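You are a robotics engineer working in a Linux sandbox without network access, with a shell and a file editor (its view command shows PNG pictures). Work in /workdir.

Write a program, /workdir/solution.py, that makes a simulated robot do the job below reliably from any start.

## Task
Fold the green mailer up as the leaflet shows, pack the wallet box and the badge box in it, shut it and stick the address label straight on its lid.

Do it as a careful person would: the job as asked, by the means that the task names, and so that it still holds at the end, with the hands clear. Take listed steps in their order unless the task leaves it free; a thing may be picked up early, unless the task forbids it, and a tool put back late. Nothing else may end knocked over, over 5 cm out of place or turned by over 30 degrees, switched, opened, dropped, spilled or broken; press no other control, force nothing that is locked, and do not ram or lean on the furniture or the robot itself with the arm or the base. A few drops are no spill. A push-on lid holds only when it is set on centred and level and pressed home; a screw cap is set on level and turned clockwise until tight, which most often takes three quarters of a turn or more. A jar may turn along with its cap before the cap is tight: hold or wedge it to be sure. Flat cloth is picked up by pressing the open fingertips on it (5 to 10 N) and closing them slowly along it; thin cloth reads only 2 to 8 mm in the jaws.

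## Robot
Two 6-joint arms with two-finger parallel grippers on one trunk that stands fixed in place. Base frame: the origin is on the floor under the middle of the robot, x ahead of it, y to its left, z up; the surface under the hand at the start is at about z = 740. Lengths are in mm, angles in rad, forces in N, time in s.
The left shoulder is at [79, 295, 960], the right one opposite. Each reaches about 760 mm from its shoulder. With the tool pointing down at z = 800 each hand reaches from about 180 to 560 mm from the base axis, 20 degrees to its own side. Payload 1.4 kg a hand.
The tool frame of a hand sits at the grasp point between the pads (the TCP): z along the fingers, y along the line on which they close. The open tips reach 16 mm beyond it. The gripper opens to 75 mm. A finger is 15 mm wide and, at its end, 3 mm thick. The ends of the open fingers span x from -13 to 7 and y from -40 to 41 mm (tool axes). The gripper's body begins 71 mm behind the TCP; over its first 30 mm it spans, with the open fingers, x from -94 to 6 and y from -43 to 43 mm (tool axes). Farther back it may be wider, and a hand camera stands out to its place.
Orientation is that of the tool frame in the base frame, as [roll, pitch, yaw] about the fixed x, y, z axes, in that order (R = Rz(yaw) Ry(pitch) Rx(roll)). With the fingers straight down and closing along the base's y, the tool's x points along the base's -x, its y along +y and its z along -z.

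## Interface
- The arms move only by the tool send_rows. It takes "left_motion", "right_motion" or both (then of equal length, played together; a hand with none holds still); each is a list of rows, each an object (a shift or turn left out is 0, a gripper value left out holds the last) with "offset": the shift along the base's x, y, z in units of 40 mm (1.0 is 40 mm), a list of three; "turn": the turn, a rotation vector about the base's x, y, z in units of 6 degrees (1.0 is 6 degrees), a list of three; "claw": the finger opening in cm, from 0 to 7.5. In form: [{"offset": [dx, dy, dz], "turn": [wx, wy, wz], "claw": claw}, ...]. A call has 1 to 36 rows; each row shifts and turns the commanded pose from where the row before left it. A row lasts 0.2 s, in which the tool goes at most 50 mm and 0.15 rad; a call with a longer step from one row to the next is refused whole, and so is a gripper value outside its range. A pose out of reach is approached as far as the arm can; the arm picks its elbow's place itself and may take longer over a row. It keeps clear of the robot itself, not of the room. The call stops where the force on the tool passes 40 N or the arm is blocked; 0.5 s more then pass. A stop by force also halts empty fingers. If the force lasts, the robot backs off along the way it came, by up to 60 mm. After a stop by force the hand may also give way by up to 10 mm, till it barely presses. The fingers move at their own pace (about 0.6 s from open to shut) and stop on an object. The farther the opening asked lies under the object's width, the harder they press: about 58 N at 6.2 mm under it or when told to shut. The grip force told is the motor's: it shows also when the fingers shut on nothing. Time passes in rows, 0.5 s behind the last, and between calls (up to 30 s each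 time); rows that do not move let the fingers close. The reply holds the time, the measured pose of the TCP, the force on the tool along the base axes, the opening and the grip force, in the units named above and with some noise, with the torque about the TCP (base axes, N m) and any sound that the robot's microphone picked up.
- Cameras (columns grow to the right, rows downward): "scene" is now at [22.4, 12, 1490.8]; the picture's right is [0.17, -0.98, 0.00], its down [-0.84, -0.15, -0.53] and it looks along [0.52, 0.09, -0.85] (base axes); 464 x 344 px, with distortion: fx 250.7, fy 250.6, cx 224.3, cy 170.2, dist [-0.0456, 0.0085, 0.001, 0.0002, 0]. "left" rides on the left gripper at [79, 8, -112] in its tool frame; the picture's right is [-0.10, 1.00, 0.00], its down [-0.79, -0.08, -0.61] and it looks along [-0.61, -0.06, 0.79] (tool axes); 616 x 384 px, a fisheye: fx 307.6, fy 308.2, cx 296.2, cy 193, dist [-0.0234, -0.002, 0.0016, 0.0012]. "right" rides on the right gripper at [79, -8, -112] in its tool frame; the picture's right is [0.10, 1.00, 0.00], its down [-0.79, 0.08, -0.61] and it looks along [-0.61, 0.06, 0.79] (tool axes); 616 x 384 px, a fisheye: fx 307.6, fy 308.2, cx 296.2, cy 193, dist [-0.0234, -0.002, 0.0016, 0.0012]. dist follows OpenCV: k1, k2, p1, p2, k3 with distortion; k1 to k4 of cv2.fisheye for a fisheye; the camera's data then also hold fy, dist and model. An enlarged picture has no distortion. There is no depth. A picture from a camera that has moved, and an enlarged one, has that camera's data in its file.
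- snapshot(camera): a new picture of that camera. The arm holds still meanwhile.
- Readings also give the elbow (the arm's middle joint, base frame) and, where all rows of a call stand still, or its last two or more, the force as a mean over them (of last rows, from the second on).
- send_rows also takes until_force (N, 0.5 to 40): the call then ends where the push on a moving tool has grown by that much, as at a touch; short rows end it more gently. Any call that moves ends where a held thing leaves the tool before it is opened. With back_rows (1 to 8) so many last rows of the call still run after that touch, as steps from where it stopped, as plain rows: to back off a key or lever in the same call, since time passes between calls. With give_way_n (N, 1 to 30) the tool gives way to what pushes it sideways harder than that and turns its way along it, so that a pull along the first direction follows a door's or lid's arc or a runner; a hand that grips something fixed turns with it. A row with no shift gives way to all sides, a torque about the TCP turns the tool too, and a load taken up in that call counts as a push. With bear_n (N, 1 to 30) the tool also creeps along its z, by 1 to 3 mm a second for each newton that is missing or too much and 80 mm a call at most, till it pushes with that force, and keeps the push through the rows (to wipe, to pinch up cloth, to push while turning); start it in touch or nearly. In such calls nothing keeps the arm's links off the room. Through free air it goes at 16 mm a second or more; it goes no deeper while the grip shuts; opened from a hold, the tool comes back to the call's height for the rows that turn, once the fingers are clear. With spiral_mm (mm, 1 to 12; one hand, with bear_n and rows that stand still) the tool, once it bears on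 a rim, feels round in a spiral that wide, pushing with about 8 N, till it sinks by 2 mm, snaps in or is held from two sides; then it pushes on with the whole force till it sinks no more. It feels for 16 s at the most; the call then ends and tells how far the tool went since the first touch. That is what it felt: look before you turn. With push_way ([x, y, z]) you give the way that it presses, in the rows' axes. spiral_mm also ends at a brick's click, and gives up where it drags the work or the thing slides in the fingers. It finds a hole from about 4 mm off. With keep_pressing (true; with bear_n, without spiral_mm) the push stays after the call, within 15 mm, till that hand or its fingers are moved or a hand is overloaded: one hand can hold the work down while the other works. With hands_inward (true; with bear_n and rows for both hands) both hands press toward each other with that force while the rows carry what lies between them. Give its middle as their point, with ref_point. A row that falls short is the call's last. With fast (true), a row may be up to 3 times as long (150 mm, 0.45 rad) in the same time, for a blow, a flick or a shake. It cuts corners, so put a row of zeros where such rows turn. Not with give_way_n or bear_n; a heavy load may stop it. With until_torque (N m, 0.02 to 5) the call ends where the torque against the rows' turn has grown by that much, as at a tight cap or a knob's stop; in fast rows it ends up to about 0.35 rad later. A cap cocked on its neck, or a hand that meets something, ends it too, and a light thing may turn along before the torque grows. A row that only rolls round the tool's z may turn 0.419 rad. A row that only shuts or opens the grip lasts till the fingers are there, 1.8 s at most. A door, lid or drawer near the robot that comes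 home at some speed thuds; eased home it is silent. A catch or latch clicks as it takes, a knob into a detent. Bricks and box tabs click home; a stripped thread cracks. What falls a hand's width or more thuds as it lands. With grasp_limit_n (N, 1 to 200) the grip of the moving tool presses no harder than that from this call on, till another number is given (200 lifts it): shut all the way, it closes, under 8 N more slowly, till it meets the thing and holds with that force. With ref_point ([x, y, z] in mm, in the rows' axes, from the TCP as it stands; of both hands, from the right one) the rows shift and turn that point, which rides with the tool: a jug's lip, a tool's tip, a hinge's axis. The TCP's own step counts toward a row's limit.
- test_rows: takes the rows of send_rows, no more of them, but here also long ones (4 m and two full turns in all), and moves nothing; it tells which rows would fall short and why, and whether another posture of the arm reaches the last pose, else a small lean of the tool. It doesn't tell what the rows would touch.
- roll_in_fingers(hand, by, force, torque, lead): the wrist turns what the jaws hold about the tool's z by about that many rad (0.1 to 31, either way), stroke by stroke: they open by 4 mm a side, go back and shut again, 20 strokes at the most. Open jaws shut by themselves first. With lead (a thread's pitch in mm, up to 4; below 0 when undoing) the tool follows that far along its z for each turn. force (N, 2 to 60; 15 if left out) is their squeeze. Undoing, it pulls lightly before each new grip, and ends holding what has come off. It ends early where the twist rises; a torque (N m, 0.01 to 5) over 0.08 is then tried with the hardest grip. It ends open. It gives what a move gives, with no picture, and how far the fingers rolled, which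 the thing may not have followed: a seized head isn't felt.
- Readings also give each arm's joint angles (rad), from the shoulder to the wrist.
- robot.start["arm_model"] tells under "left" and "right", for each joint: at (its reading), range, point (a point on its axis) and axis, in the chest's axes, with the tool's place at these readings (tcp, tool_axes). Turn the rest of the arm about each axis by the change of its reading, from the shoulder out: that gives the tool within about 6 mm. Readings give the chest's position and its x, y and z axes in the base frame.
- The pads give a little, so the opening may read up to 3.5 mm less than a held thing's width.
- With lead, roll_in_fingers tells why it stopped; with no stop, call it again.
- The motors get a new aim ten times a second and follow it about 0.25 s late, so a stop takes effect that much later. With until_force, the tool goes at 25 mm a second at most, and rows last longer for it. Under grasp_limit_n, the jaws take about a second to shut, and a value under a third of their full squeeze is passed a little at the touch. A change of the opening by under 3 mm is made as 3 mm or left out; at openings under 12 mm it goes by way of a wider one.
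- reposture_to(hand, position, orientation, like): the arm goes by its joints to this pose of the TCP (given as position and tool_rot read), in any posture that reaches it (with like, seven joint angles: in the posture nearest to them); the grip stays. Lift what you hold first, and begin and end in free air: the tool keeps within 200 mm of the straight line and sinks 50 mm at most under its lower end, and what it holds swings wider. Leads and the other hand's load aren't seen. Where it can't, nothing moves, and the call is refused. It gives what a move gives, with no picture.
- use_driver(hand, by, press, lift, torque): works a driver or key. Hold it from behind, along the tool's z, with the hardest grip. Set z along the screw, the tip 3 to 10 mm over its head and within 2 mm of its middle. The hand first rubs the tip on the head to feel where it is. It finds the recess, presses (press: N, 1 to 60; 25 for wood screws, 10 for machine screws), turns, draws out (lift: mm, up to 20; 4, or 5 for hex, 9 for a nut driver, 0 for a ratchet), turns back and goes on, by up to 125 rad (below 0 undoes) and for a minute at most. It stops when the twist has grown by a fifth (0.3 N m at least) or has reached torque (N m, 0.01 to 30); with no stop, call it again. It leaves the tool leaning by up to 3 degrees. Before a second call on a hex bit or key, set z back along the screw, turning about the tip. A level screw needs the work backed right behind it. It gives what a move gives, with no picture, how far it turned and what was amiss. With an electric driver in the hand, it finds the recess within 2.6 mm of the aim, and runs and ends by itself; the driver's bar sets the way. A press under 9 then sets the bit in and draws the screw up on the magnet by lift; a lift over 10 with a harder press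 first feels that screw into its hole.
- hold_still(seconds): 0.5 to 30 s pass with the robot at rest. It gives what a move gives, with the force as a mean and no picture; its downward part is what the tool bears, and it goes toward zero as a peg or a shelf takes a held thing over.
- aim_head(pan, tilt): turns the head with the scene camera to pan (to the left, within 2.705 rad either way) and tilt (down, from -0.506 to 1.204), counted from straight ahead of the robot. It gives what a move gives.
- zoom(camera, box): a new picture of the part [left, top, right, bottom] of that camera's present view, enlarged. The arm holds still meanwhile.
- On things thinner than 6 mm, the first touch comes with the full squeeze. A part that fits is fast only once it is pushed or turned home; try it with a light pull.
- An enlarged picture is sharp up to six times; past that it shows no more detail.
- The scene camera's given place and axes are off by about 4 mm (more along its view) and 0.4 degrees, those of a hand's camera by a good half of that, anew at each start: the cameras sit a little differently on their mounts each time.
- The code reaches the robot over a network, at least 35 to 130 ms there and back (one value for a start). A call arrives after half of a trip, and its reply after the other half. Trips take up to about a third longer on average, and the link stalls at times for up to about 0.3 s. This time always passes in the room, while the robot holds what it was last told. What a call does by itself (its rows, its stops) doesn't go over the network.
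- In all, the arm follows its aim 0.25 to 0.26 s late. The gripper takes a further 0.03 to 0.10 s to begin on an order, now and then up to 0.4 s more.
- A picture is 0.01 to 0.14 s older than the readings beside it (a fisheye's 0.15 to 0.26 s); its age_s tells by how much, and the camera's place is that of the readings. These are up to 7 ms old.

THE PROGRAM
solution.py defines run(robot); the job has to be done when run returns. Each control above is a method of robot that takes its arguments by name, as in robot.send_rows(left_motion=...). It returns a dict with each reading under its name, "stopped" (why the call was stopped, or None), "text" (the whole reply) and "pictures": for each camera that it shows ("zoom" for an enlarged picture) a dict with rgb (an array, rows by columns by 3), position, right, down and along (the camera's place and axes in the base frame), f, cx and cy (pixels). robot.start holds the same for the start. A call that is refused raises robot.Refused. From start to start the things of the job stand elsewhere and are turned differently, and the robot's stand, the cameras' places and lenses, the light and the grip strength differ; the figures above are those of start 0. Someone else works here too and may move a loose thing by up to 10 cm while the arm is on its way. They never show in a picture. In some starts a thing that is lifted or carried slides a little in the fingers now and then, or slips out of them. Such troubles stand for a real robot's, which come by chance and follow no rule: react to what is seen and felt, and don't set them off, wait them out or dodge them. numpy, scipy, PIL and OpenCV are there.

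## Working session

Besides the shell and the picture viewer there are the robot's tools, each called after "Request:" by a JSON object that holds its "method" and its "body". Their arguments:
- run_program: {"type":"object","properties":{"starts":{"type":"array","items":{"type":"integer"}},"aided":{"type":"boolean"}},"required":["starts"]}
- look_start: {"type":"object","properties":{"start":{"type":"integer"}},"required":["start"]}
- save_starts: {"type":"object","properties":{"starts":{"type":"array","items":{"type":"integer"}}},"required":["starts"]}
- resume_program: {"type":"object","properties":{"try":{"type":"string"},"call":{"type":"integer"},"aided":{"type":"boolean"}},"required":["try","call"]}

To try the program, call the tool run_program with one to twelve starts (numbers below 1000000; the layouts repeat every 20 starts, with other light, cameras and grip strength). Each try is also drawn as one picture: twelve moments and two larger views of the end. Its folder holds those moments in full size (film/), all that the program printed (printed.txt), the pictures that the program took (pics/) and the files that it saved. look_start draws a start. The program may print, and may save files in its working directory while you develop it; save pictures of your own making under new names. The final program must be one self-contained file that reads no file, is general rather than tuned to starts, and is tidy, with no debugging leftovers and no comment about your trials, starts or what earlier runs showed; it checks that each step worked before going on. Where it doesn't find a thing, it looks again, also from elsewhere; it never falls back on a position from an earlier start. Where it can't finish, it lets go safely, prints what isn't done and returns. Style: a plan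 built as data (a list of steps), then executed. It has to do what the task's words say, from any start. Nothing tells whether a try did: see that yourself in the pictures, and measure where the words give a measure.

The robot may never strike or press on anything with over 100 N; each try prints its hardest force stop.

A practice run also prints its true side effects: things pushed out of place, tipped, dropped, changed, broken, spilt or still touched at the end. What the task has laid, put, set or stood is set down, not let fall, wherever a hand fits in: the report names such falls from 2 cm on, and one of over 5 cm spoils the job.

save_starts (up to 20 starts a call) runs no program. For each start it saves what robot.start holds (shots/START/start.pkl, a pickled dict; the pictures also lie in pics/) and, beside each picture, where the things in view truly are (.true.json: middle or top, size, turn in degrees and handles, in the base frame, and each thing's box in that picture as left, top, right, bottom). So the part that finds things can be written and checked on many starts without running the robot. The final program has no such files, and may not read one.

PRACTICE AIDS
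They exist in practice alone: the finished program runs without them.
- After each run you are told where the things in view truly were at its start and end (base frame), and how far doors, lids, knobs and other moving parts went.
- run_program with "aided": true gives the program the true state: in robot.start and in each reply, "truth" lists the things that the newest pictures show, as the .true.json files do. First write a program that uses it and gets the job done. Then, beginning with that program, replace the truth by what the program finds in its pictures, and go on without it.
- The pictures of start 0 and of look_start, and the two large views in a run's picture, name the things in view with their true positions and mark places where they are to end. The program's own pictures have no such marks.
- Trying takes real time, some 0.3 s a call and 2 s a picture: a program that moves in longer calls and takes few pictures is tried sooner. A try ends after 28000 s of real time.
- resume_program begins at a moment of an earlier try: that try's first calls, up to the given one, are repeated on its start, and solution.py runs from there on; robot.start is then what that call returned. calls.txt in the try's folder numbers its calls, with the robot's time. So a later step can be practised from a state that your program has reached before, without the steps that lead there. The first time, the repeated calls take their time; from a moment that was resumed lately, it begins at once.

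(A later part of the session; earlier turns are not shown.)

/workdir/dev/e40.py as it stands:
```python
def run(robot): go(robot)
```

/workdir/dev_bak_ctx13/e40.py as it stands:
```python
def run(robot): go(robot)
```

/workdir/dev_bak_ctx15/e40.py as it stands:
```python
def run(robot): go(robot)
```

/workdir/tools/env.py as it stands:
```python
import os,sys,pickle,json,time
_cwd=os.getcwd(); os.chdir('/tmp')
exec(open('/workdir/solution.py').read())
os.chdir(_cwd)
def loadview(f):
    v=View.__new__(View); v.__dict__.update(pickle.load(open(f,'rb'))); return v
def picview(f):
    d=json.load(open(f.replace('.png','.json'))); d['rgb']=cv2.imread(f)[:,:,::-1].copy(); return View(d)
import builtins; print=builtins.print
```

```bash
cd /workdir && ls dev tools && wc -l dev/*.py
```

```text
dev:
a_core.py
a_core_v1.py
b_blank.py
c_model.py
c_sight.py
c_things.py
cal_dev.py
d_hands.py
d_look.py
dbg.py
e1.py
e10.py
e11.py
e12.py
e13.py
e14.py
e15.py
e16.py
e17.py
e18.py
e19.py
e2.py
e20.py
e21.py
e22.py
e23.py
e24.py
e25.py
e26.py
e27.py
e28.py
e29.py
e3.py
e30.py
e31.py
e32.py
e33.py
e34.py
e35.py
e36.py
e37.py
e38.py
e4.py
e40.py
e41.py
e42.py
e43.py
e44.py
e5.py
e6.py
e7.py
e8.py
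e9.py
e_fold.py
e_move.py
f_pack.py
g_label.py
h_plan.py
kin0.py
lib0.py
old_bear.py
old_clamp.py
variant.txt
x_dev.py
x_help.py

tools:
b.sh
build.sh
calfit.py
calgls.py
calmodel.py
ck.py
cl.sh
cr.py
cs.py
dry.py
dry2.py
env.py
fric.py
full.py
geom.py
l.sh
lab.py
m.sh
mont.py
rect.py
s.sh
t.sh
t3.py
t4.py
t5.py
tab.py
tint.py
why.py
   477 dev/a_core.py
   378 dev/a_core_v1.py
   155 dev/b_blank.py
   200 dev/c_model.py
   142 dev/c_sight.py
    88 dev/c_things.py
    42 dev/cal_dev.py
   211 dev/d_hands.py
   216 dev/d_look.py
    50 dev/dbg.py
    24 dev/e1.py
    33 dev/e10.py
    37 dev/e11.py
    14 dev/e12.py
    40 dev/e13.py
    29 dev/e14.py
     7 dev/e15.py
     8 dev/e16.py
    25 dev/e17.py
     9 dev/e18.py
    20 dev/e19.py
    34 dev/e2.py
    13 dev/e20.py
    17 dev/e21.py
     8 dev/e22.py
     3 dev/e23.py
    25 dev/e24.py
    12 dev/e25.py
    11 dev/e26.py
    25 dev/e27.py
    19 dev/e28.py
    11 dev/e29.py
    27 dev/e3.py
     5 dev/e30.py
    10 dev/e31.py
     7 dev/e32.py
     5 dev/e33.py
    15 dev/e34.py
    16 dev/e35.py
    19 dev/e36.py
    22 dev/e37.py
    23 dev/e38.py
    51 dev/e4.py
     1 dev/e40.py
    42 dev/e41.py
    51 dev/e42.py
    38 dev/e43.py
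    50 dev/e44.py
    30 dev/e5.py
    36 dev/e6.py
    34 dev/e7.py
    25 dev/e8.py
    24 dev/e9.py
   378 dev/e_fold.py
   149 dev/e_move.py
   228 dev/f_pack.py
   123 dev/g_label.py
   127 dev/h_plan.py
    29 dev/kin0.py
    55 dev/lib0.py
    66 dev/old_bear.py
    13 dev/old_clamp.py
   120 dev/x_dev.py
    27 dev/x_help.py
  4229 total
```

```bash
cd /workdir && cat tools/b.sh && tools/b.sh e40.py && cat dev/e_fold.py
```

```text
#!/bin/bash
/workdir/tools/build.sh a_core.py b_blank.py c_model.py c_sight.py c_things.py d_hands.py d_look.py e_fold.py e_move.py f_pack.py g_label.py h_plan.py dbg.py x_dev.py "$@"
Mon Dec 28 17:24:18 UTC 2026


# ---------------------------------------------------------------- folding

def reach_of(panel):
    """How far a panel reaches from its crease."""
    _, outline, at, out = PANELS[panel]
    return ((outline - at[:2]) @ out[:2]).max()


class Straddle:
    """The jaws set across a crease. Places are given outward from the crease and above the table."""

    def __init__(self, mailer, panel, station, lean, face):
        _, _, at, out = PANELS[panel]
        along = np.cross(out, UP)
        self.rot = mailer.place[:3, :3] @ turn(out, lean) @ pointing(face=face * along)
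        self.foot, self.out = carry(mailer.place, at * (1, 1, 0) + station * np.abs(along)), mailer.way(out)
        self.inner, self.reach = -np.sign(self.rot[:, 1] @ self.out), reach_of(panel)

    def tool(self, outward, height, roll, width):
        """The pose with the inner fingertip at a place and the hand rolled inward by so many degrees."""
        rot = turn(np.cross(self.out, UP), roll) @ self.rot
        place = self.foot + outward * self.out + (height + 5.5 * abs(rot[2, 0])) * UP
        return holding(rot, TIP + (0, self.inner * width / 2, 0), place)


def straddles(hands, side, panel, stations, path, shapes=None, touched=(*PANELS, "table"), other=None):
    """The ways to set the jaws across a crease, each with its ease, the best first."""
    ways = [Straddle(hands.mailer, panel, station, lean, face)
            for station in stations for lean in range(-50, 51, 10) for face in (1, -1)]
    tools, widths = np.array([[mark.tool for mark in path(way)] for way in ways]), [m.claw for m in path(ways[0])]
    scores = hands.rate(side, tools, widths, shapes, touched, other)
    merit = np.minimum(scores, 1.1) + [-0.6 * way.rot[2, 2] for way in ways]
    return [(merit[i], scores[i], ways[i]) for i in np.argsort(-merit)]


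BEHIND = 7


def crease_path(way, roll):
    return [Mark(way.tool(-BEHIND, CARD + up, r, 70), 70) for up, r in ((30, 6), (0, -2), (0, roll / 2), (0, roll), (30, roll))]


def crease(hands, side, way, roll, spare):
    """Press behind the crease with one fingertip, feel for the panel's edge with the other and roll it up.

    A first short stroke lifts the edge off the table. The jaws are to span the panel and so much to spare."""
    rig, arm, behind = hands.rig, hands.arms[side], BEHIND
    wide, tight = min(way.reach + 18, 75), way.reach - 12

    def set_at(tilt, width, claw=None, rows=1, force=20):
        tool = way.tool(-behind, CARD, tilt, width)
        return Mark(tool, claw, -min(force, strongest(arm, tool)) * UP - 0.1 * force * way.out, rows)

    def set_down():
        rig.move({side: [way.tool(-behind, CARD + 8, 6, wide)]}, step=12)
        rig.settle(side, 2.5, 2)
        rig.move({side: [set_at(6, wide, rows=2, force=3), set_at(6, wide, rows=4)]}, step=8)

    def catches(tilt):
        rig.move({side: [set_at(tilt + 2, wide, wide, 3), set_at(tilt, wide, rows=2),
                         set_at(tilt, way.reach + 5, tight, 9)]}, slips=1, grasp_limit_n=5)
        return arm.width > tight + 3

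    def roll_up(tilt, angle, seconds):
        rig.move({side: [set_at(r, arm.width) for r in np.linspace(tilt, angle, 5)]}, step=7, slips=1, grasp_limit_n=6)
        kept = arm.width > tight + 5
        rig.wait(seconds if kept else 0.5)
        rig.move({side: [Mark(arm.aim, 75, 0.6 * arm.wanted), set_at(angle, 75, rows=2, force=0)]
                  + [Mark(way.tool(-behind, CARD + 8, r, wide), wide) for r in np.linspace(angle, 6, 4)]}, step=15, slips=1)
        return kept

    hands.travel(side, way.tool(-behind, CARD + 28, 6, wide), wide)
    tilt = 3.5
    for angle, seconds in ((20, 2), (roll, 9), (roll, 9), (roll, 9)):
        set_down()
        tilt = next((tilt for tilt in np.arange(tilt, -6, -1.5) if catches(tilt)), None)
        if tilt is None or not catches(tilt - 2):
            raise Trouble("the fingertip doesn't find the edge of the card")
        astray = arm.width - way.reach - spare
        if roll_up(tilt - 2, angle, seconds) and angle == roll and astray < 3:
            return
        behind -= np.clip(0.8 * astray, -4, 4)
        tilt -= angle == roll


def lift_edge(hands, panel, stations, roll, spare=4):
    """Bend a flat panel up far enough for a finger to get under it. The outer fingertip has to stay on the table."""
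    options = []
    for side in SIDES:
        for merit, score, way in straddles(hands, side, panel, stations, lambda way: crease_path(way, roll))[:12]:
            force = np.mean([strongest(hands.arms[side], mark.tool).clip(0, 22) for mark in crease_path(way, roll)[1:4:2]])
            inside = (way.foot[0] + 70 * way.out[0] - hands.near - 10) / 20
            options.append((merit + force / 11 + min(inside, 1), min(score, inside, (force - 12) / 8), side, way))
    _, score, side, way = max(options, key=lambda option: option[0])
    hands.need(score, f"get under the {panel}")
    hands.draw_back(OTHER[side])
    crease(hands, side, way, roll, spare)
    hands.rig.move({side: [way.tool(-BEHIND, 45, 6, 75)]})
    hands.mailer = hands.mailer.folded({panel: 0.5 * roll})


def push(hands, side, stages, spots, what, seconds=9, back=1, width=0):
    """One hand holds the base down while the other pushes through the stages, waits, and goes part of the way back."""
    holder, shapes = OTHER[side], [stage.mailer for stage in stages]
    tools, score = hands.lay_out(side, stages)
    hold, room = hands.find_hold(holder, spots, shapes, filling(hands.arms[side], tools), width)
    if room < 0.8:
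        hold, room = hands.find_hold(holder, spots, shapes, np.array([[*stage.tip, 25] for stage in stages]), width)
        tools, score = hands.lay_out(side, stages, filling(hands.arms[holder], hold.tool, width))
    hands.need(min(score, room), what)
    hold_down(hands, holder, hold)
    hands.travel(side, tools[0])
    hands.rig.move({side: [Mark(tool, force=1.5 * stage.way) for tool, stage in zip(tools[1:-back], stages[1:])]}, step=9)
    hands.rig.wait(seconds)
    hands.rig.move({side: list(tools[-back:])}, step=15)
    hands.mailer = stages[-1].mailer


def on_panel(mailer, angles, panel, x, y, off=0.0, **more):
    """The stage in which the fingertips push on a panel's outer face, or stand off from it."""
    shape = mailer.folded(angles)
    return Stage(shape.at(panel, x, y, -off), shape.way(UP, panel), shape, **more)


def hold_down(hands, side, hold):
    """Press the mailer down with a hand, unless it does so there already."""
    arm = hands.arms[side]
    pressing = np.linalg.norm(arm.wanted) > 5
    if not pressing or np.linalg.norm(gap(arm.aim, hold.tool)) > 0.01:
        if pressing:
            hands.let_go(side)
        if ease(arm, raised(hold.tool, 25)[None], hold.claw, [], other=hands.filled(OTHER[side]))[0] < 1:
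            hands.draw_back(OTHER[side])
        hands.press(side, hold)


# For each wall: the tab by which it is swung, where that is pinched, the slants to try, and the push per 100 degrees.
SWINGS = {"back wall": ("wing", (96, 168), np.arange(-15, 46, 7.5), 2.4),
          "front wall": ("front ear", (98, -84), -np.arange(15, 61, 7.5), 2.4)}


def plan_swing(hands, side, wall, end):
    """The best way in which a hand goes to a tab, swings the wall over to an angle and back, and leaves."""
    m, way = hands.mailer, WAY[side]
    tab, (x, y), slants, _ = SWINGS[wall]
    tab, start, fingers = f"{side} {tab}", max(m.angles[wall], 5), turn(UP, way * slants) @ (-way, 0, 0)
    grasps = np.concatenate([hand((way * x, y, CARD / 2), fingers, face * np.cross(fingers, UP)) for face in (1, -1)])
    shapes = [m.folded({wall: a, "lid": 0, tab: 0}) for a in np.r_[np.linspace(start, end, 8), 0.8 * end, 0.6 * end]]
    bends = [(first, middle, last) for first in ((20, 30, 40) if start < 30 else m.angles[tab] + np.array([0, 10, 20]))
             for middle in (0, -10) + (10,) * (wall == "back wall") for last in (-10, -20, -30)]
    swings = np.concatenate([
        np.stack([shape.folded({tab: np.interp(shape.angles[wall], (start, 88, 142), bend)}).frames[tab] @ grasps
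                  for shape in shapes], 1) for bend in bends])
    rots, spot = swings[:, :1, :3, :3], m.at(tab, way * x, y)
    lowest = spot[2] - np.abs(rots[..., 2, :2]) @ (5.5, 20.5)
    astride = holding(rots, TIP, spot + np.maximum(TABLE + 3 - lowest, 0)[..., None] * UP)
    outside = pose(-38 * unit(rots[..., 2] * (1, 1, 0))) @ astride
    paths = np.concatenate([raised(outside, 25), outside, astride, swings, swings[:, -1:] @ pose((0, 0, -55))], 1)
    scores = np.minimum(hands.rate(side, paths[:, :2], 36), hands.rate(
        side, paths[:, 1:], [36, 36] + [0] * 10 + [30], [m, m, *shapes, shapes[-1]], (tab, PANELS[tab][0])))
    best = (np.minimum(scores, 1.1) - np.linspace(0, 0.05, len(scores))).argmax()
    return scores[best], paths[best], shapes


def swing_wall(hands, wall):
    """Pinch a tab that stands off the table and swing its wall far over, so that it springs back to nearly upright."""
    tab, (x, y) = SWINGS[wall][:2]
    sides = [side for side in SIDES if hands.mailer.at(f"{side} {tab}", WAY[side] * x, y)[2] > TABLE + 7] or ["left"]
    for end in (142, 134, 125, 105, 80):
        score, path, shapes, side = max(((*plan_swing(hands, side, wall, end), side) for side in sides), key=lambda plan: plan[0])
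        if score > 0.5:
            break
    hold, room = hands.find_hold(OTHER[side], on_side_wall(-WAY[side]), shapes, filling(hands.arms[side], path), 66)
    hands.need(min(score, room, (end - 70) / 72, (end - hands.mailer.angles[wall] / 0.6) / 25), f"swing the {wall} up")
    hold_down(hands, OTHER[side], hold)
    hands.travel(side, path[0], claw=36)
    lifts = [Mark(tool, force=(0.5 + SWINGS[wall][3] * shape.angles[wall] / 100) * shape.way(UP, wall))
             for tool, shape in zip(path[4:-3], shapes[1:])]
    hands.rig.move({side: [path[1], path[2], Mark(path[3], 0, rows=5), *lifts]}, step=9, grasp_limit_n=45)
    hands.rig.wait(10)
    hands.rig.move({side: [*path[-3:-1], Mark(path[-2], 30, rows=3), path[-1]]}, step=12)
    hands.mailer = shapes[-1]


def on_side_wall(way):
    return [(way * x, y) for x, y in ((165, 0), (175, 0), (187, 0))]


def fold_ear(hands, side, end):
    m, ear, way, sign = hands.mailer, f"{side} {end} ear", WAY[side], -1 if end == "front" else 1
    start = m.angles[ear]
    steps = [(start, 18), (start, 2)] + [(a, 0) for a in (30, 60, 85, 105, 125) if a > start + 10] + [(105, 4), (75, 18)]
    reached = np.maximum.accumulate([a for a, _ in steps])
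    wall = f"{end} wall"
    stages = [on_panel(m, {ear: a, wall: m.angles[wall] - np.interp(a, (85, 125), (0, 6))}, ear,
                       way * 116, sign * np.interp(far, (30, 85, 125), (67, 72, 67)), off)
              for (a, off), far in zip(steps, reached)]
    spots = [(-way * x, y) for x in (25, 45, 5) for y in (0, -20, 20)]
    push(hands, side, stages, spots, f"fold the {ear}", back=2)


def bear_on_ears(hands, side, *ends):
    """Lay the fingers' edges on one or both ears of a side and draw them down and toward the middle.

    That stands their walls upright, which brings the ears' tops below the fold of the side walls."""
    m, way, both = hands.mailer, WAY[side], len(ends) > 1
    ears = {f"{side} {end} ear": -1 if end == "front" else 1 for end in ends}
    upright = {f"{end} wall": 92 for end in ends} | {ear: max(m.angles[ear], 84) for ear in ears} | {f"{side} wing": -15}
    shapes = [m.folded({name: m.angles[name] + (angle - m.angles[name]) * t for name, angle in upright.items()})
              for t in (0, 0, 0, 1, 1)]
    spots = np.array([[shape.at(ear, way * 109, sign * 103.4) for ear, sign in ears.items()] for shape in shapes])
    widths = (np.linalg.norm(spots[:, -1] - spots[:, 0], axis=1) - (6, 6, 6, 8, 20)).clip(0, 75)
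    onward = (0, 0, 0, 1, 4) if both else -sum(ears.values()) * np.array([0, 0, 1, 3, 9])
    places = spots.mean(1) + m.way(np.c_[np.zeros(5), onward, (22, 0, 0, 0, -3)])
    leans = [(45, 1, (-12, 0, 7.5)), (35, 1, (-7, 0, 13))] + [(lean, face, TIP) for lean in (0, 15) for face in (1, -1)]
    paths = np.array([holding(m.place[:3, :3] @ turn((0, 1, 0), way * lean) @ pointing(face=(-way * face, 0, 0)),
                              edge, places) for lean, face, edge in leans])
    scores = hands.rate(side, paths, widths, shapes, tuple(ears), hands.filled(OTHER[side]))
    best = (np.minimum(scores, 0.8) - np.linspace(0, 0.2, len(leans))).argmax()
    hands.need(scores[best], "stand the walls up")
    forces = np.minimum((5, 14, 14, 14) if both else (4, 9, 9, 7), strongest(hands.arms[side], paths[best, -1]))
    hands.travel(side, paths[best, 0], widths[0])
    hands.rig.settle(side, 3, 2)
    hands.rig.move({side: [Mark(tool, width, -force * UP, 4, True)
                           for tool, width, force in zip(paths[best, 1:], widths[1:], forces)]}, step=6, slips=2, grasp_limit_n=30)
    hands.mailer = shapes[-1].folded({f"{side} wing": m.angles[f"{side} wing"]})


def tip_wall(hands, end):
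    """Folding its ears leaves a wall leaning back, by the friction in its crease. Tip it upright once."""
    bear_on_ears(hands, "right", end)
    hands.rig.wait(3)
    hands.let_go("right", 35)
    hands.mailer = hands.mailer.folded({f"{end} wall": 80})


# The way of the jaws that close a side. Each mark holds the inner fingertip's place (outward from the outer wall's
# crease and above the table), the hand's tilt, the opening, and the push downward and inward.
# The fingertip doesn't slide on the card under load, so it keeps its distance from the crease that is to fold.
WALL_UNDER = [(140, 16, 50, 0, 0, 0), (127, 7, 50, 0, 0, 0), (108, 7, 50, 0, 0, 0), (104, 20, 50, 0, 0, 0),
              (97, 39, 50, 0, 0, 0), (79, 67, 48, 10, 0, 0), (48, 91, 46, 20, 0, 0.5), (4, 103, 44, 20, 0, 1),
              (50, 90, 46, 20, 0, 0)]
WALL_BEHIND = [(90, 58, 48, 20, 0, 0), (66, 40, 50, 20, 0, 0), (48, 61, 48, 30, 0, 0.5), (22, 75, 46, 44, 0, 1)]
# Pushed close above the wall's top and drawn away from it, it is this that folds, and not the inner wall.
WALL_OVER = [(-8, 77, 46, 50, 0, 2), (-18, 76, 44, 52, 1, 3.5), (-27, 73, 40, 54, 2.5, 3), (-35, 68, 35, 56, 3, 2),
             (-42, 62, 30, 58, 3.5, 0.5), (-39, 69, 33, 56, 2, 0)]
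# The flat of the finger folds the wall's top as far as it goes; its spring then drives the tab down into the slot.
WALL_IRON = [(-30, 67, 45, 46, 1, 2), (-21, 61, 55, 39, 2, 2), (-21, 56, 55, 39, 6, 2), (-21, 50, 55, 39, 18, 2),
             (-22, 48, 55, 41, 22, 1)]
WALL_DOWN = [(-28, 52, 35, 37, 2, 2), (-33, 40, 10, 35, 2, 1), (-33, 28, 0, 35, 3, 0), (-22, 22, 0, 24, 2, 0),
             (-14, 18, 0, 16, 2, 0), (-8.5, 14, 0, 0, 3, 0)]
WALL_AGAIN = [(-11, 13, 0, 14, 1, 0), (-8.5, 12, 0, 0, 3, 0)]
WALL_UP = [(-14, 13, 0, 16, 0, 0), (-25, 24, 0, 27, 0, 1), (-35, 46, 12, 38, 0, 2), (-37, 63, 32, 46, 0, 2)]
WALL_OFF = [(-22, 58, 55, 41, 0, 0), (-22, 74, 55, 58, 0, 0), (8, 105, 50, 58, 0, 0)]


def wall_marks(way, path, hardest=0):
    return [Mark(way.tool(x, z, -tilt, width or 10), width, -min(down, hardest) * UP - inward * way.out,
                 1 + 2 * bool(down), bool(width)) for x, z, tilt, width, down, inward in path]


def side_walls(side):
    return [f"{side} {name}" for name in ("outer wall", "wall top", "inner wall")]


def closed_side(side):
    return (*side_walls(side), f"{side} front ear", f"{side} back ear")


def tuck_ears(hands, side):
    """Push both ears of a side far in with the open fingers, or they would jam the rising wall."""
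    m, way, ears = hands.mailer, WAY[side], [f"{side} front ear", f"{side} back ear"]
    start = min(m.angles[ear] for ear in ears)
    moments = [(start, start - 25, 30), (start, start - 15, 0), (90, 90, 0), (115, 115, 0), (140, 140, 0), (90, 80, 0), (85, 70, 30)]
    shapes = [m.folded(dict.fromkeys(ears, angle)) for angle, _, _ in moments]
    ends = np.array([[m.folded({ear: angle}).at(ear, way * 114, y, -4) + height * UP for ear, y in zip(ears, (-72, 72))]
                     for _, angle, height in moments])
    widths = np.linalg.norm(ends[:, 1] - ends[:, 0], axis=1).clip(30, 55) - 2
    paths = np.array([holding(m.place[:3, :3] @ turn((1, 0, 0), slant) @ turn((0, 1, 0), way * lean)
                              @ pointing(face=(way * face, 0, 0)), TIP, ends.mean(1))
                      for slant in (0, 6) for lean, face in ((46, 1), (40, 1), (35, -1), (45, -1), (25, -1))])
    scores = hands.rate(side, paths, widths, shapes, ears, hands.filled(OTHER[side]))
    best = (np.minimum(scores, 0.8) - np.linspace(0, 0.1, len(paths))).argmax()
    hands.need(scores[best], f"push the {side} ears in")
    marks = [Mark(tool, width, m.way((-way * push, 0, 0)), gradual=True)
             for tool, width, push in zip(paths[best], widths, (0, 0, 1, 2, 3, 0, 0))]
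    hands.travel(side, marks[0].tool, widths[0])
    hands.rig.move({side: marks[1:5]}, step=8, grasp_limit_n=25)
    hands.rig.wait(9)
    hands.rig.move({side: marks[5:]}, step=8)
    hands.mailer = shapes[-1]


def on_wall_top(mailer, side):
    """Poses that bear on the top of a closed side wall: with the fingers' sloping edge, and then with their tips."""
    way = WAY[side]
    leans = [(45, 1, (-12, 0, 7.5)), (35, 1, (-7, 0, 13))] + [(lean, face, TIP) for lean in (15, 0) for face in (1, -1)]
    return np.array([holding(mailer.place[:3, :3] @ turn(UP, yaw) @ turn((0, 1, 0), way * lean)
                             @ pointing(face=(-way * face, 0, 0)), edge, mailer.at("base", way * 78, -7, 62))
                     for lean, face, edge in leans for yaw in (0, -25, 25)])


def wall_hold(hands, side, other):
    """The best pose in which to bear on a closed side wall, and its ease."""
    tools = on_wall_top(hands.mailer, side)
    scores = hands.rate(side, np.stack([raised(tools, 25), tools], 1), 0, touched=closed_side(side), other=other)
    best = (np.minimum(scores, 0.8) - np.linspace(0, 0.2, len(scores))).argmax()
    return Mark(tools[best], 0), scores[best]


def squared(side):
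    return dict.fromkeys((*closed_side(side), "front wall", "back wall"), 89)


def close_side(hands, side):
    """Close a side, which is done when its tab has clicked. A wall that stays upright only lacks a push on its top."""
    rig, rise = hands.rig, hands.mailer.angles[f"{side} outer wall"]
    if rise < 35:
        rig.heard = ""
    elif rise > 80 and "click" not in rig.heard:
        hold, room = wall_hold(hands, side, None)
        hands.need(room, f"press on the {side} wall")
        hands.draw_back(OTHER[side])
        hands.press(side, hold, 15)
        hands.let_go(side)
    try:
        if "click" not in rig.heard:
            roll_wall(hands, side)
    finally:
        if "click" in rig.heard:
            hands.mailer = hands.mailer.folded(squared(side))
            hands.latched |= set(squared(side))


def roll_wall(hands, side):
    """Raise a side wall, fold it over the ears and squeeze it till its tab clicks into the floor."""
    m, rig, holder, walls = hands.mailer, hands.rig, OTHER[side], side_walls(side)
    flat_yet = m.angles[walls[0]] < 35
    rise = WALL_UNDER * flat_yet + WALL_BEHIND + WALL_OVER
    shut, whole = m.folded(squared(side) | {f"{side} wing": -15}), rise + WALL_IRON + WALL_DOWN + WALL_OFF
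    spots = [(-WAY[side] * x, y) for x in (25, 10, 40, 55) for y in (0, -20, 20)]
    shapes, options = [m] * (len(rise) - 7) + [shut] * (len(whole) - len(rise) + 7), []
    second = m.angles[f"{holder} outer wall"] > 80
    for _, score, way in straddles(hands, side, walls[0], (0, -10, 10), lambda way: wall_marks(way, whole),
                                      shapes, (*closed_side(side), "table", "base"))[:8]:
        marks = wall_marks(way, whole[len(rise) - 8:])
        filled = np.vstack([filling(hands.arms[side], *mark[:2]) for mark in marks])
        hold, room = wall_hold(hands, holder, filled) if second else hands.find_hold(holder, spots, [m], filled)
        hardest = 1.1 * strongest(hands.arms[side], wall_marks(way, WALL_IRON)[-1].tool)
        options.append((min(score, room, (hardest - 14) / 7, 0.9), -len(options), way, hardest, hold))
        if options[-1][0] >= 0.9:
            break
    score, _, way, hardest, hold = max(options, key=lambda option: option[:2])
    hands.need(score, f"close the {side} side")

    def go(path, step=6):
        rig.move({side: wall_marks(way, path, hardest)}, step=step, slips=5, grasp_limit_n=30)

    hands.draw_back(side)
    hands.press(holder, hold, 17 if second else 24)
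    if second and flat_yet:
        tuck_ears(hands, side)
    hands.travel(side, *wall_marks(way, rise)[0][:2])
    go(rise[1:], 8)
    if not second:
        hands.mailer = m.folded(dict(zip(walls, (90, 40, 45))))
        hands.let_go(holder)
        bear_on_ears(hands, holder, "front", "back")
    go(WALL_IRON)
    for _ in range(3):
        if "click" in rig.heard:
            break
        rig.wait(9)
        go(WALL_DOWN + 2 * WALL_AGAIN + WALL_UP + WALL_IRON)
    go(WALL_OFF, 10)
    hands.mailer = hands.mailer.folded(dict(zip(walls, (55, 50, 65))))
```

```bash
cd /workdir && cat dev/h_plan.py && for s in 'fold the right wing' 'tip the front wall upright' 'tip the back wall upright'; do python3 tools/dry2.py "chart('$s',xs=(370,410),ys=(10,))"; done
```

```text
# ---------------------------------------------------------------- the plan

class Step(NamedTuple):
    """Something to do: the act with its arguments, and how to see and to tell that it is done.

    done gets the hands and the number of tries made; without it, a step is done once its act has gone through."""
    what: str
    act: tuple
    done: object = None
    creases: tuple = ()
    place: tuple = None
    see: tuple = ()
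    tries: int = 4


def folded(least, relent=0):
    """The check that one of some creases is folded as far as given; each try lowers the demand by some degrees."""
    return lambda hands, tries: any(hands.mailer.angles[name] >= angle - relent * tries for name, angle in least.items())


def parked(name):
    return lambda hands, tries: parking(hands, name, hands.things[name].frame[:3, 3]) < 25 * (1 + tries)


def packed(name):
    return lambda hands, tries: name not in hands.things


def latched(wall):
    return lambda hands, tries: wall in hands.latched


def pressed_home(hands, tries):
    return tries > 0 and hands.mailer.angles["lid"] >= 86


def label_on_lid(hands, tries):
    return np.linalg.norm(gap(hands.label, hands.mailer.place @ ON_LID)[:3]) < 40


def make_plan():
    """The steps in groups. Within a group, a step that has come undone is done again."""
    middle, ears = (410, 10, -90), [f"{side} {end} ear" for side in SIDES for end in ("front", "back")]
    plan = [
        [Step("find the things and where the hands truly are", (survey,))],
        [Step(f"slide the {name} aside", (park, name), parked(name), see=(find_boxes,)) for name in GOODS],
        [Step("crease the front wall", (lift_edge, "front wall", (-30, 30, -45, 45), 45),
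              folded({"front wall": 18}, 1), ("front wall",), (365, 20, -80)),
         Step("crease the left wing", (lift_edge, "left wing", (14,), 40),
              folded({"left wing": 15, "back wall": 30}, 1), ("left wing",), (365, 20, -80)),
         Step("stand the back wall up", (swing_wall, "back wall"),
              folded({"back wall": 76}, 3), ("back wall", "lid", "left wing", "right wing"), (380, 20, -80))],
        [Step("stand the front wall up", (swing_wall, "front wall"),
              folded({"front wall": 82}, 3), ("front wall", "left front ear", "right front ear"), (420, 15, -100))],
        [Step(f"fold the {ear} in", (fold_ear, *ear.split()[:2]), folded({ear: 72}, 3), (ear,), (395, 10, -90)) for ear in ears]]
    for side in SIDES:
        outer, _, inner = walls = tuple(side_walls(side))
        plan.append([
            Step(f"crease the {inner}", (lift_edge, inner, (25, -25), 33, 0.5), folded({inner: 12, outer: 15}, 1), (inner,), middle),
            *(Step(f"tip the {end} wall upright", (tip_wall, end), folded({f"{end} wall": least}, 4), (f"{end} wall",), middle)
              for end, least in (("back", 75), ("front", 80)) if side == "left"),
            Step(f"close the {side} side", (close_side, side), latched(outer), walls + tuple(ears), middle)])
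    plan += [[Step(f"pack the {name}", (pack, name), packed(name), place=(385, 10, -90), see=(partial(look_for_box, name=name),))] for name in GOODS]
    bend = Step("bend the lid down", (bend_lid,), folded({"lid": 38}, 2), ("lid",), middle, (look_at_lid,))
    tuck = Step("tuck the flap in", (tuck_lid,), folded({"lid": 62}), ("lid",), middle, (look_at_lid,))
    press = Step("press the lid home", (press_lid,), pressed_home, ("lid",), middle, (look_at_lid,))
    lay = Step("lay the label on the lid", (lay_label,), label_on_lid, ("lid",), middle, (look_for_label,))
    smooth = Step("smooth the label down", (smooth_label,), None, ("lid",), middle, (look_for_label, look_at_lid))
    tabs = [Step(f"fold the {tab}", (fold_tab, side, tab), folded({tab: least, "lid": 38}, 2), (tab, "lid"), middle)
            for side, tab, least in (("right", "flap", 62), ("left", "left wing", 82), ("right", "right wing", 82))]
    return plan + [[*tabs, bend, tuck, press], [lay, smooth, bend, tuck, press._replace(done=folded({"lid": 86}))]]


def survey(hands):
    hands.rig.move({side: [Mark(hands.home(side), 0)] * 2 for side in SIDES})
    find_blank(hands)
    calibrate(hands)
    find_label(hands)
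    find_boxes(hands)


def attempt(hands, step):
    """Try a step once and look at what came of it. Tells whether its act went through."""
    before, through = hands.mailer, True
    try:
        for _ in range(4):
            if step.place is None or hands.pinch or not make_room(hands, step.place, *step.act):
                break
            hands.clear()
            look(hands)
        before = hands.mailer
        step.act[0](hands, *step.act[1:])
    except Trouble as trouble:
        print(f"Trying to {step.what}: {trouble}.")
        through = False
    hands.clear(upset=not through)
    if before is not None:
        look(hands, before, step.creases)
    for see in step.see:
        see(hands)
    return through


def execute(hands, plan):
    """Work the groups off, taking each from the plan when all its steps are done."""
    while plan:
        tries, through = dict.fromkeys((step.what for step in plan[0]), 0), set()
        while step := next((step for step in plan[0] if not (
                step.done(hands, tries[step.what]) if step.done else step.what in through)), None):
            if tries[step.what] == step.tries:
                raise Trouble(f"{step.tries} tries to {step.what} have failed")
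            tries[step.what] += 1
            if attempt(hands, step):
                through.add(step.what)
        del plan[0]


def run(robot):
    hands, plan = Hands(Rig(robot)), make_plan()
    try:
        execute(hands, plan)
        print("The mailer is packed, shut and labelled.")
    except (Trouble, robot.Refused) as trouble:
        hands.clear(upset=True)
        print(f"Stopped, as {trouble}. Not done: {'; '.join(step.what for group in plan for step in group)}.")
fold the right wing
 y  10   6  6 |  9  9 |  9  7
   0.1s each
tip the front wall upright
 y  10   9  9 |  9  7 |  9  9
   0.0s each
tip the back wall upright
 y  10  -9 -8 |  3  3 |  3  3
   0.0s each
```

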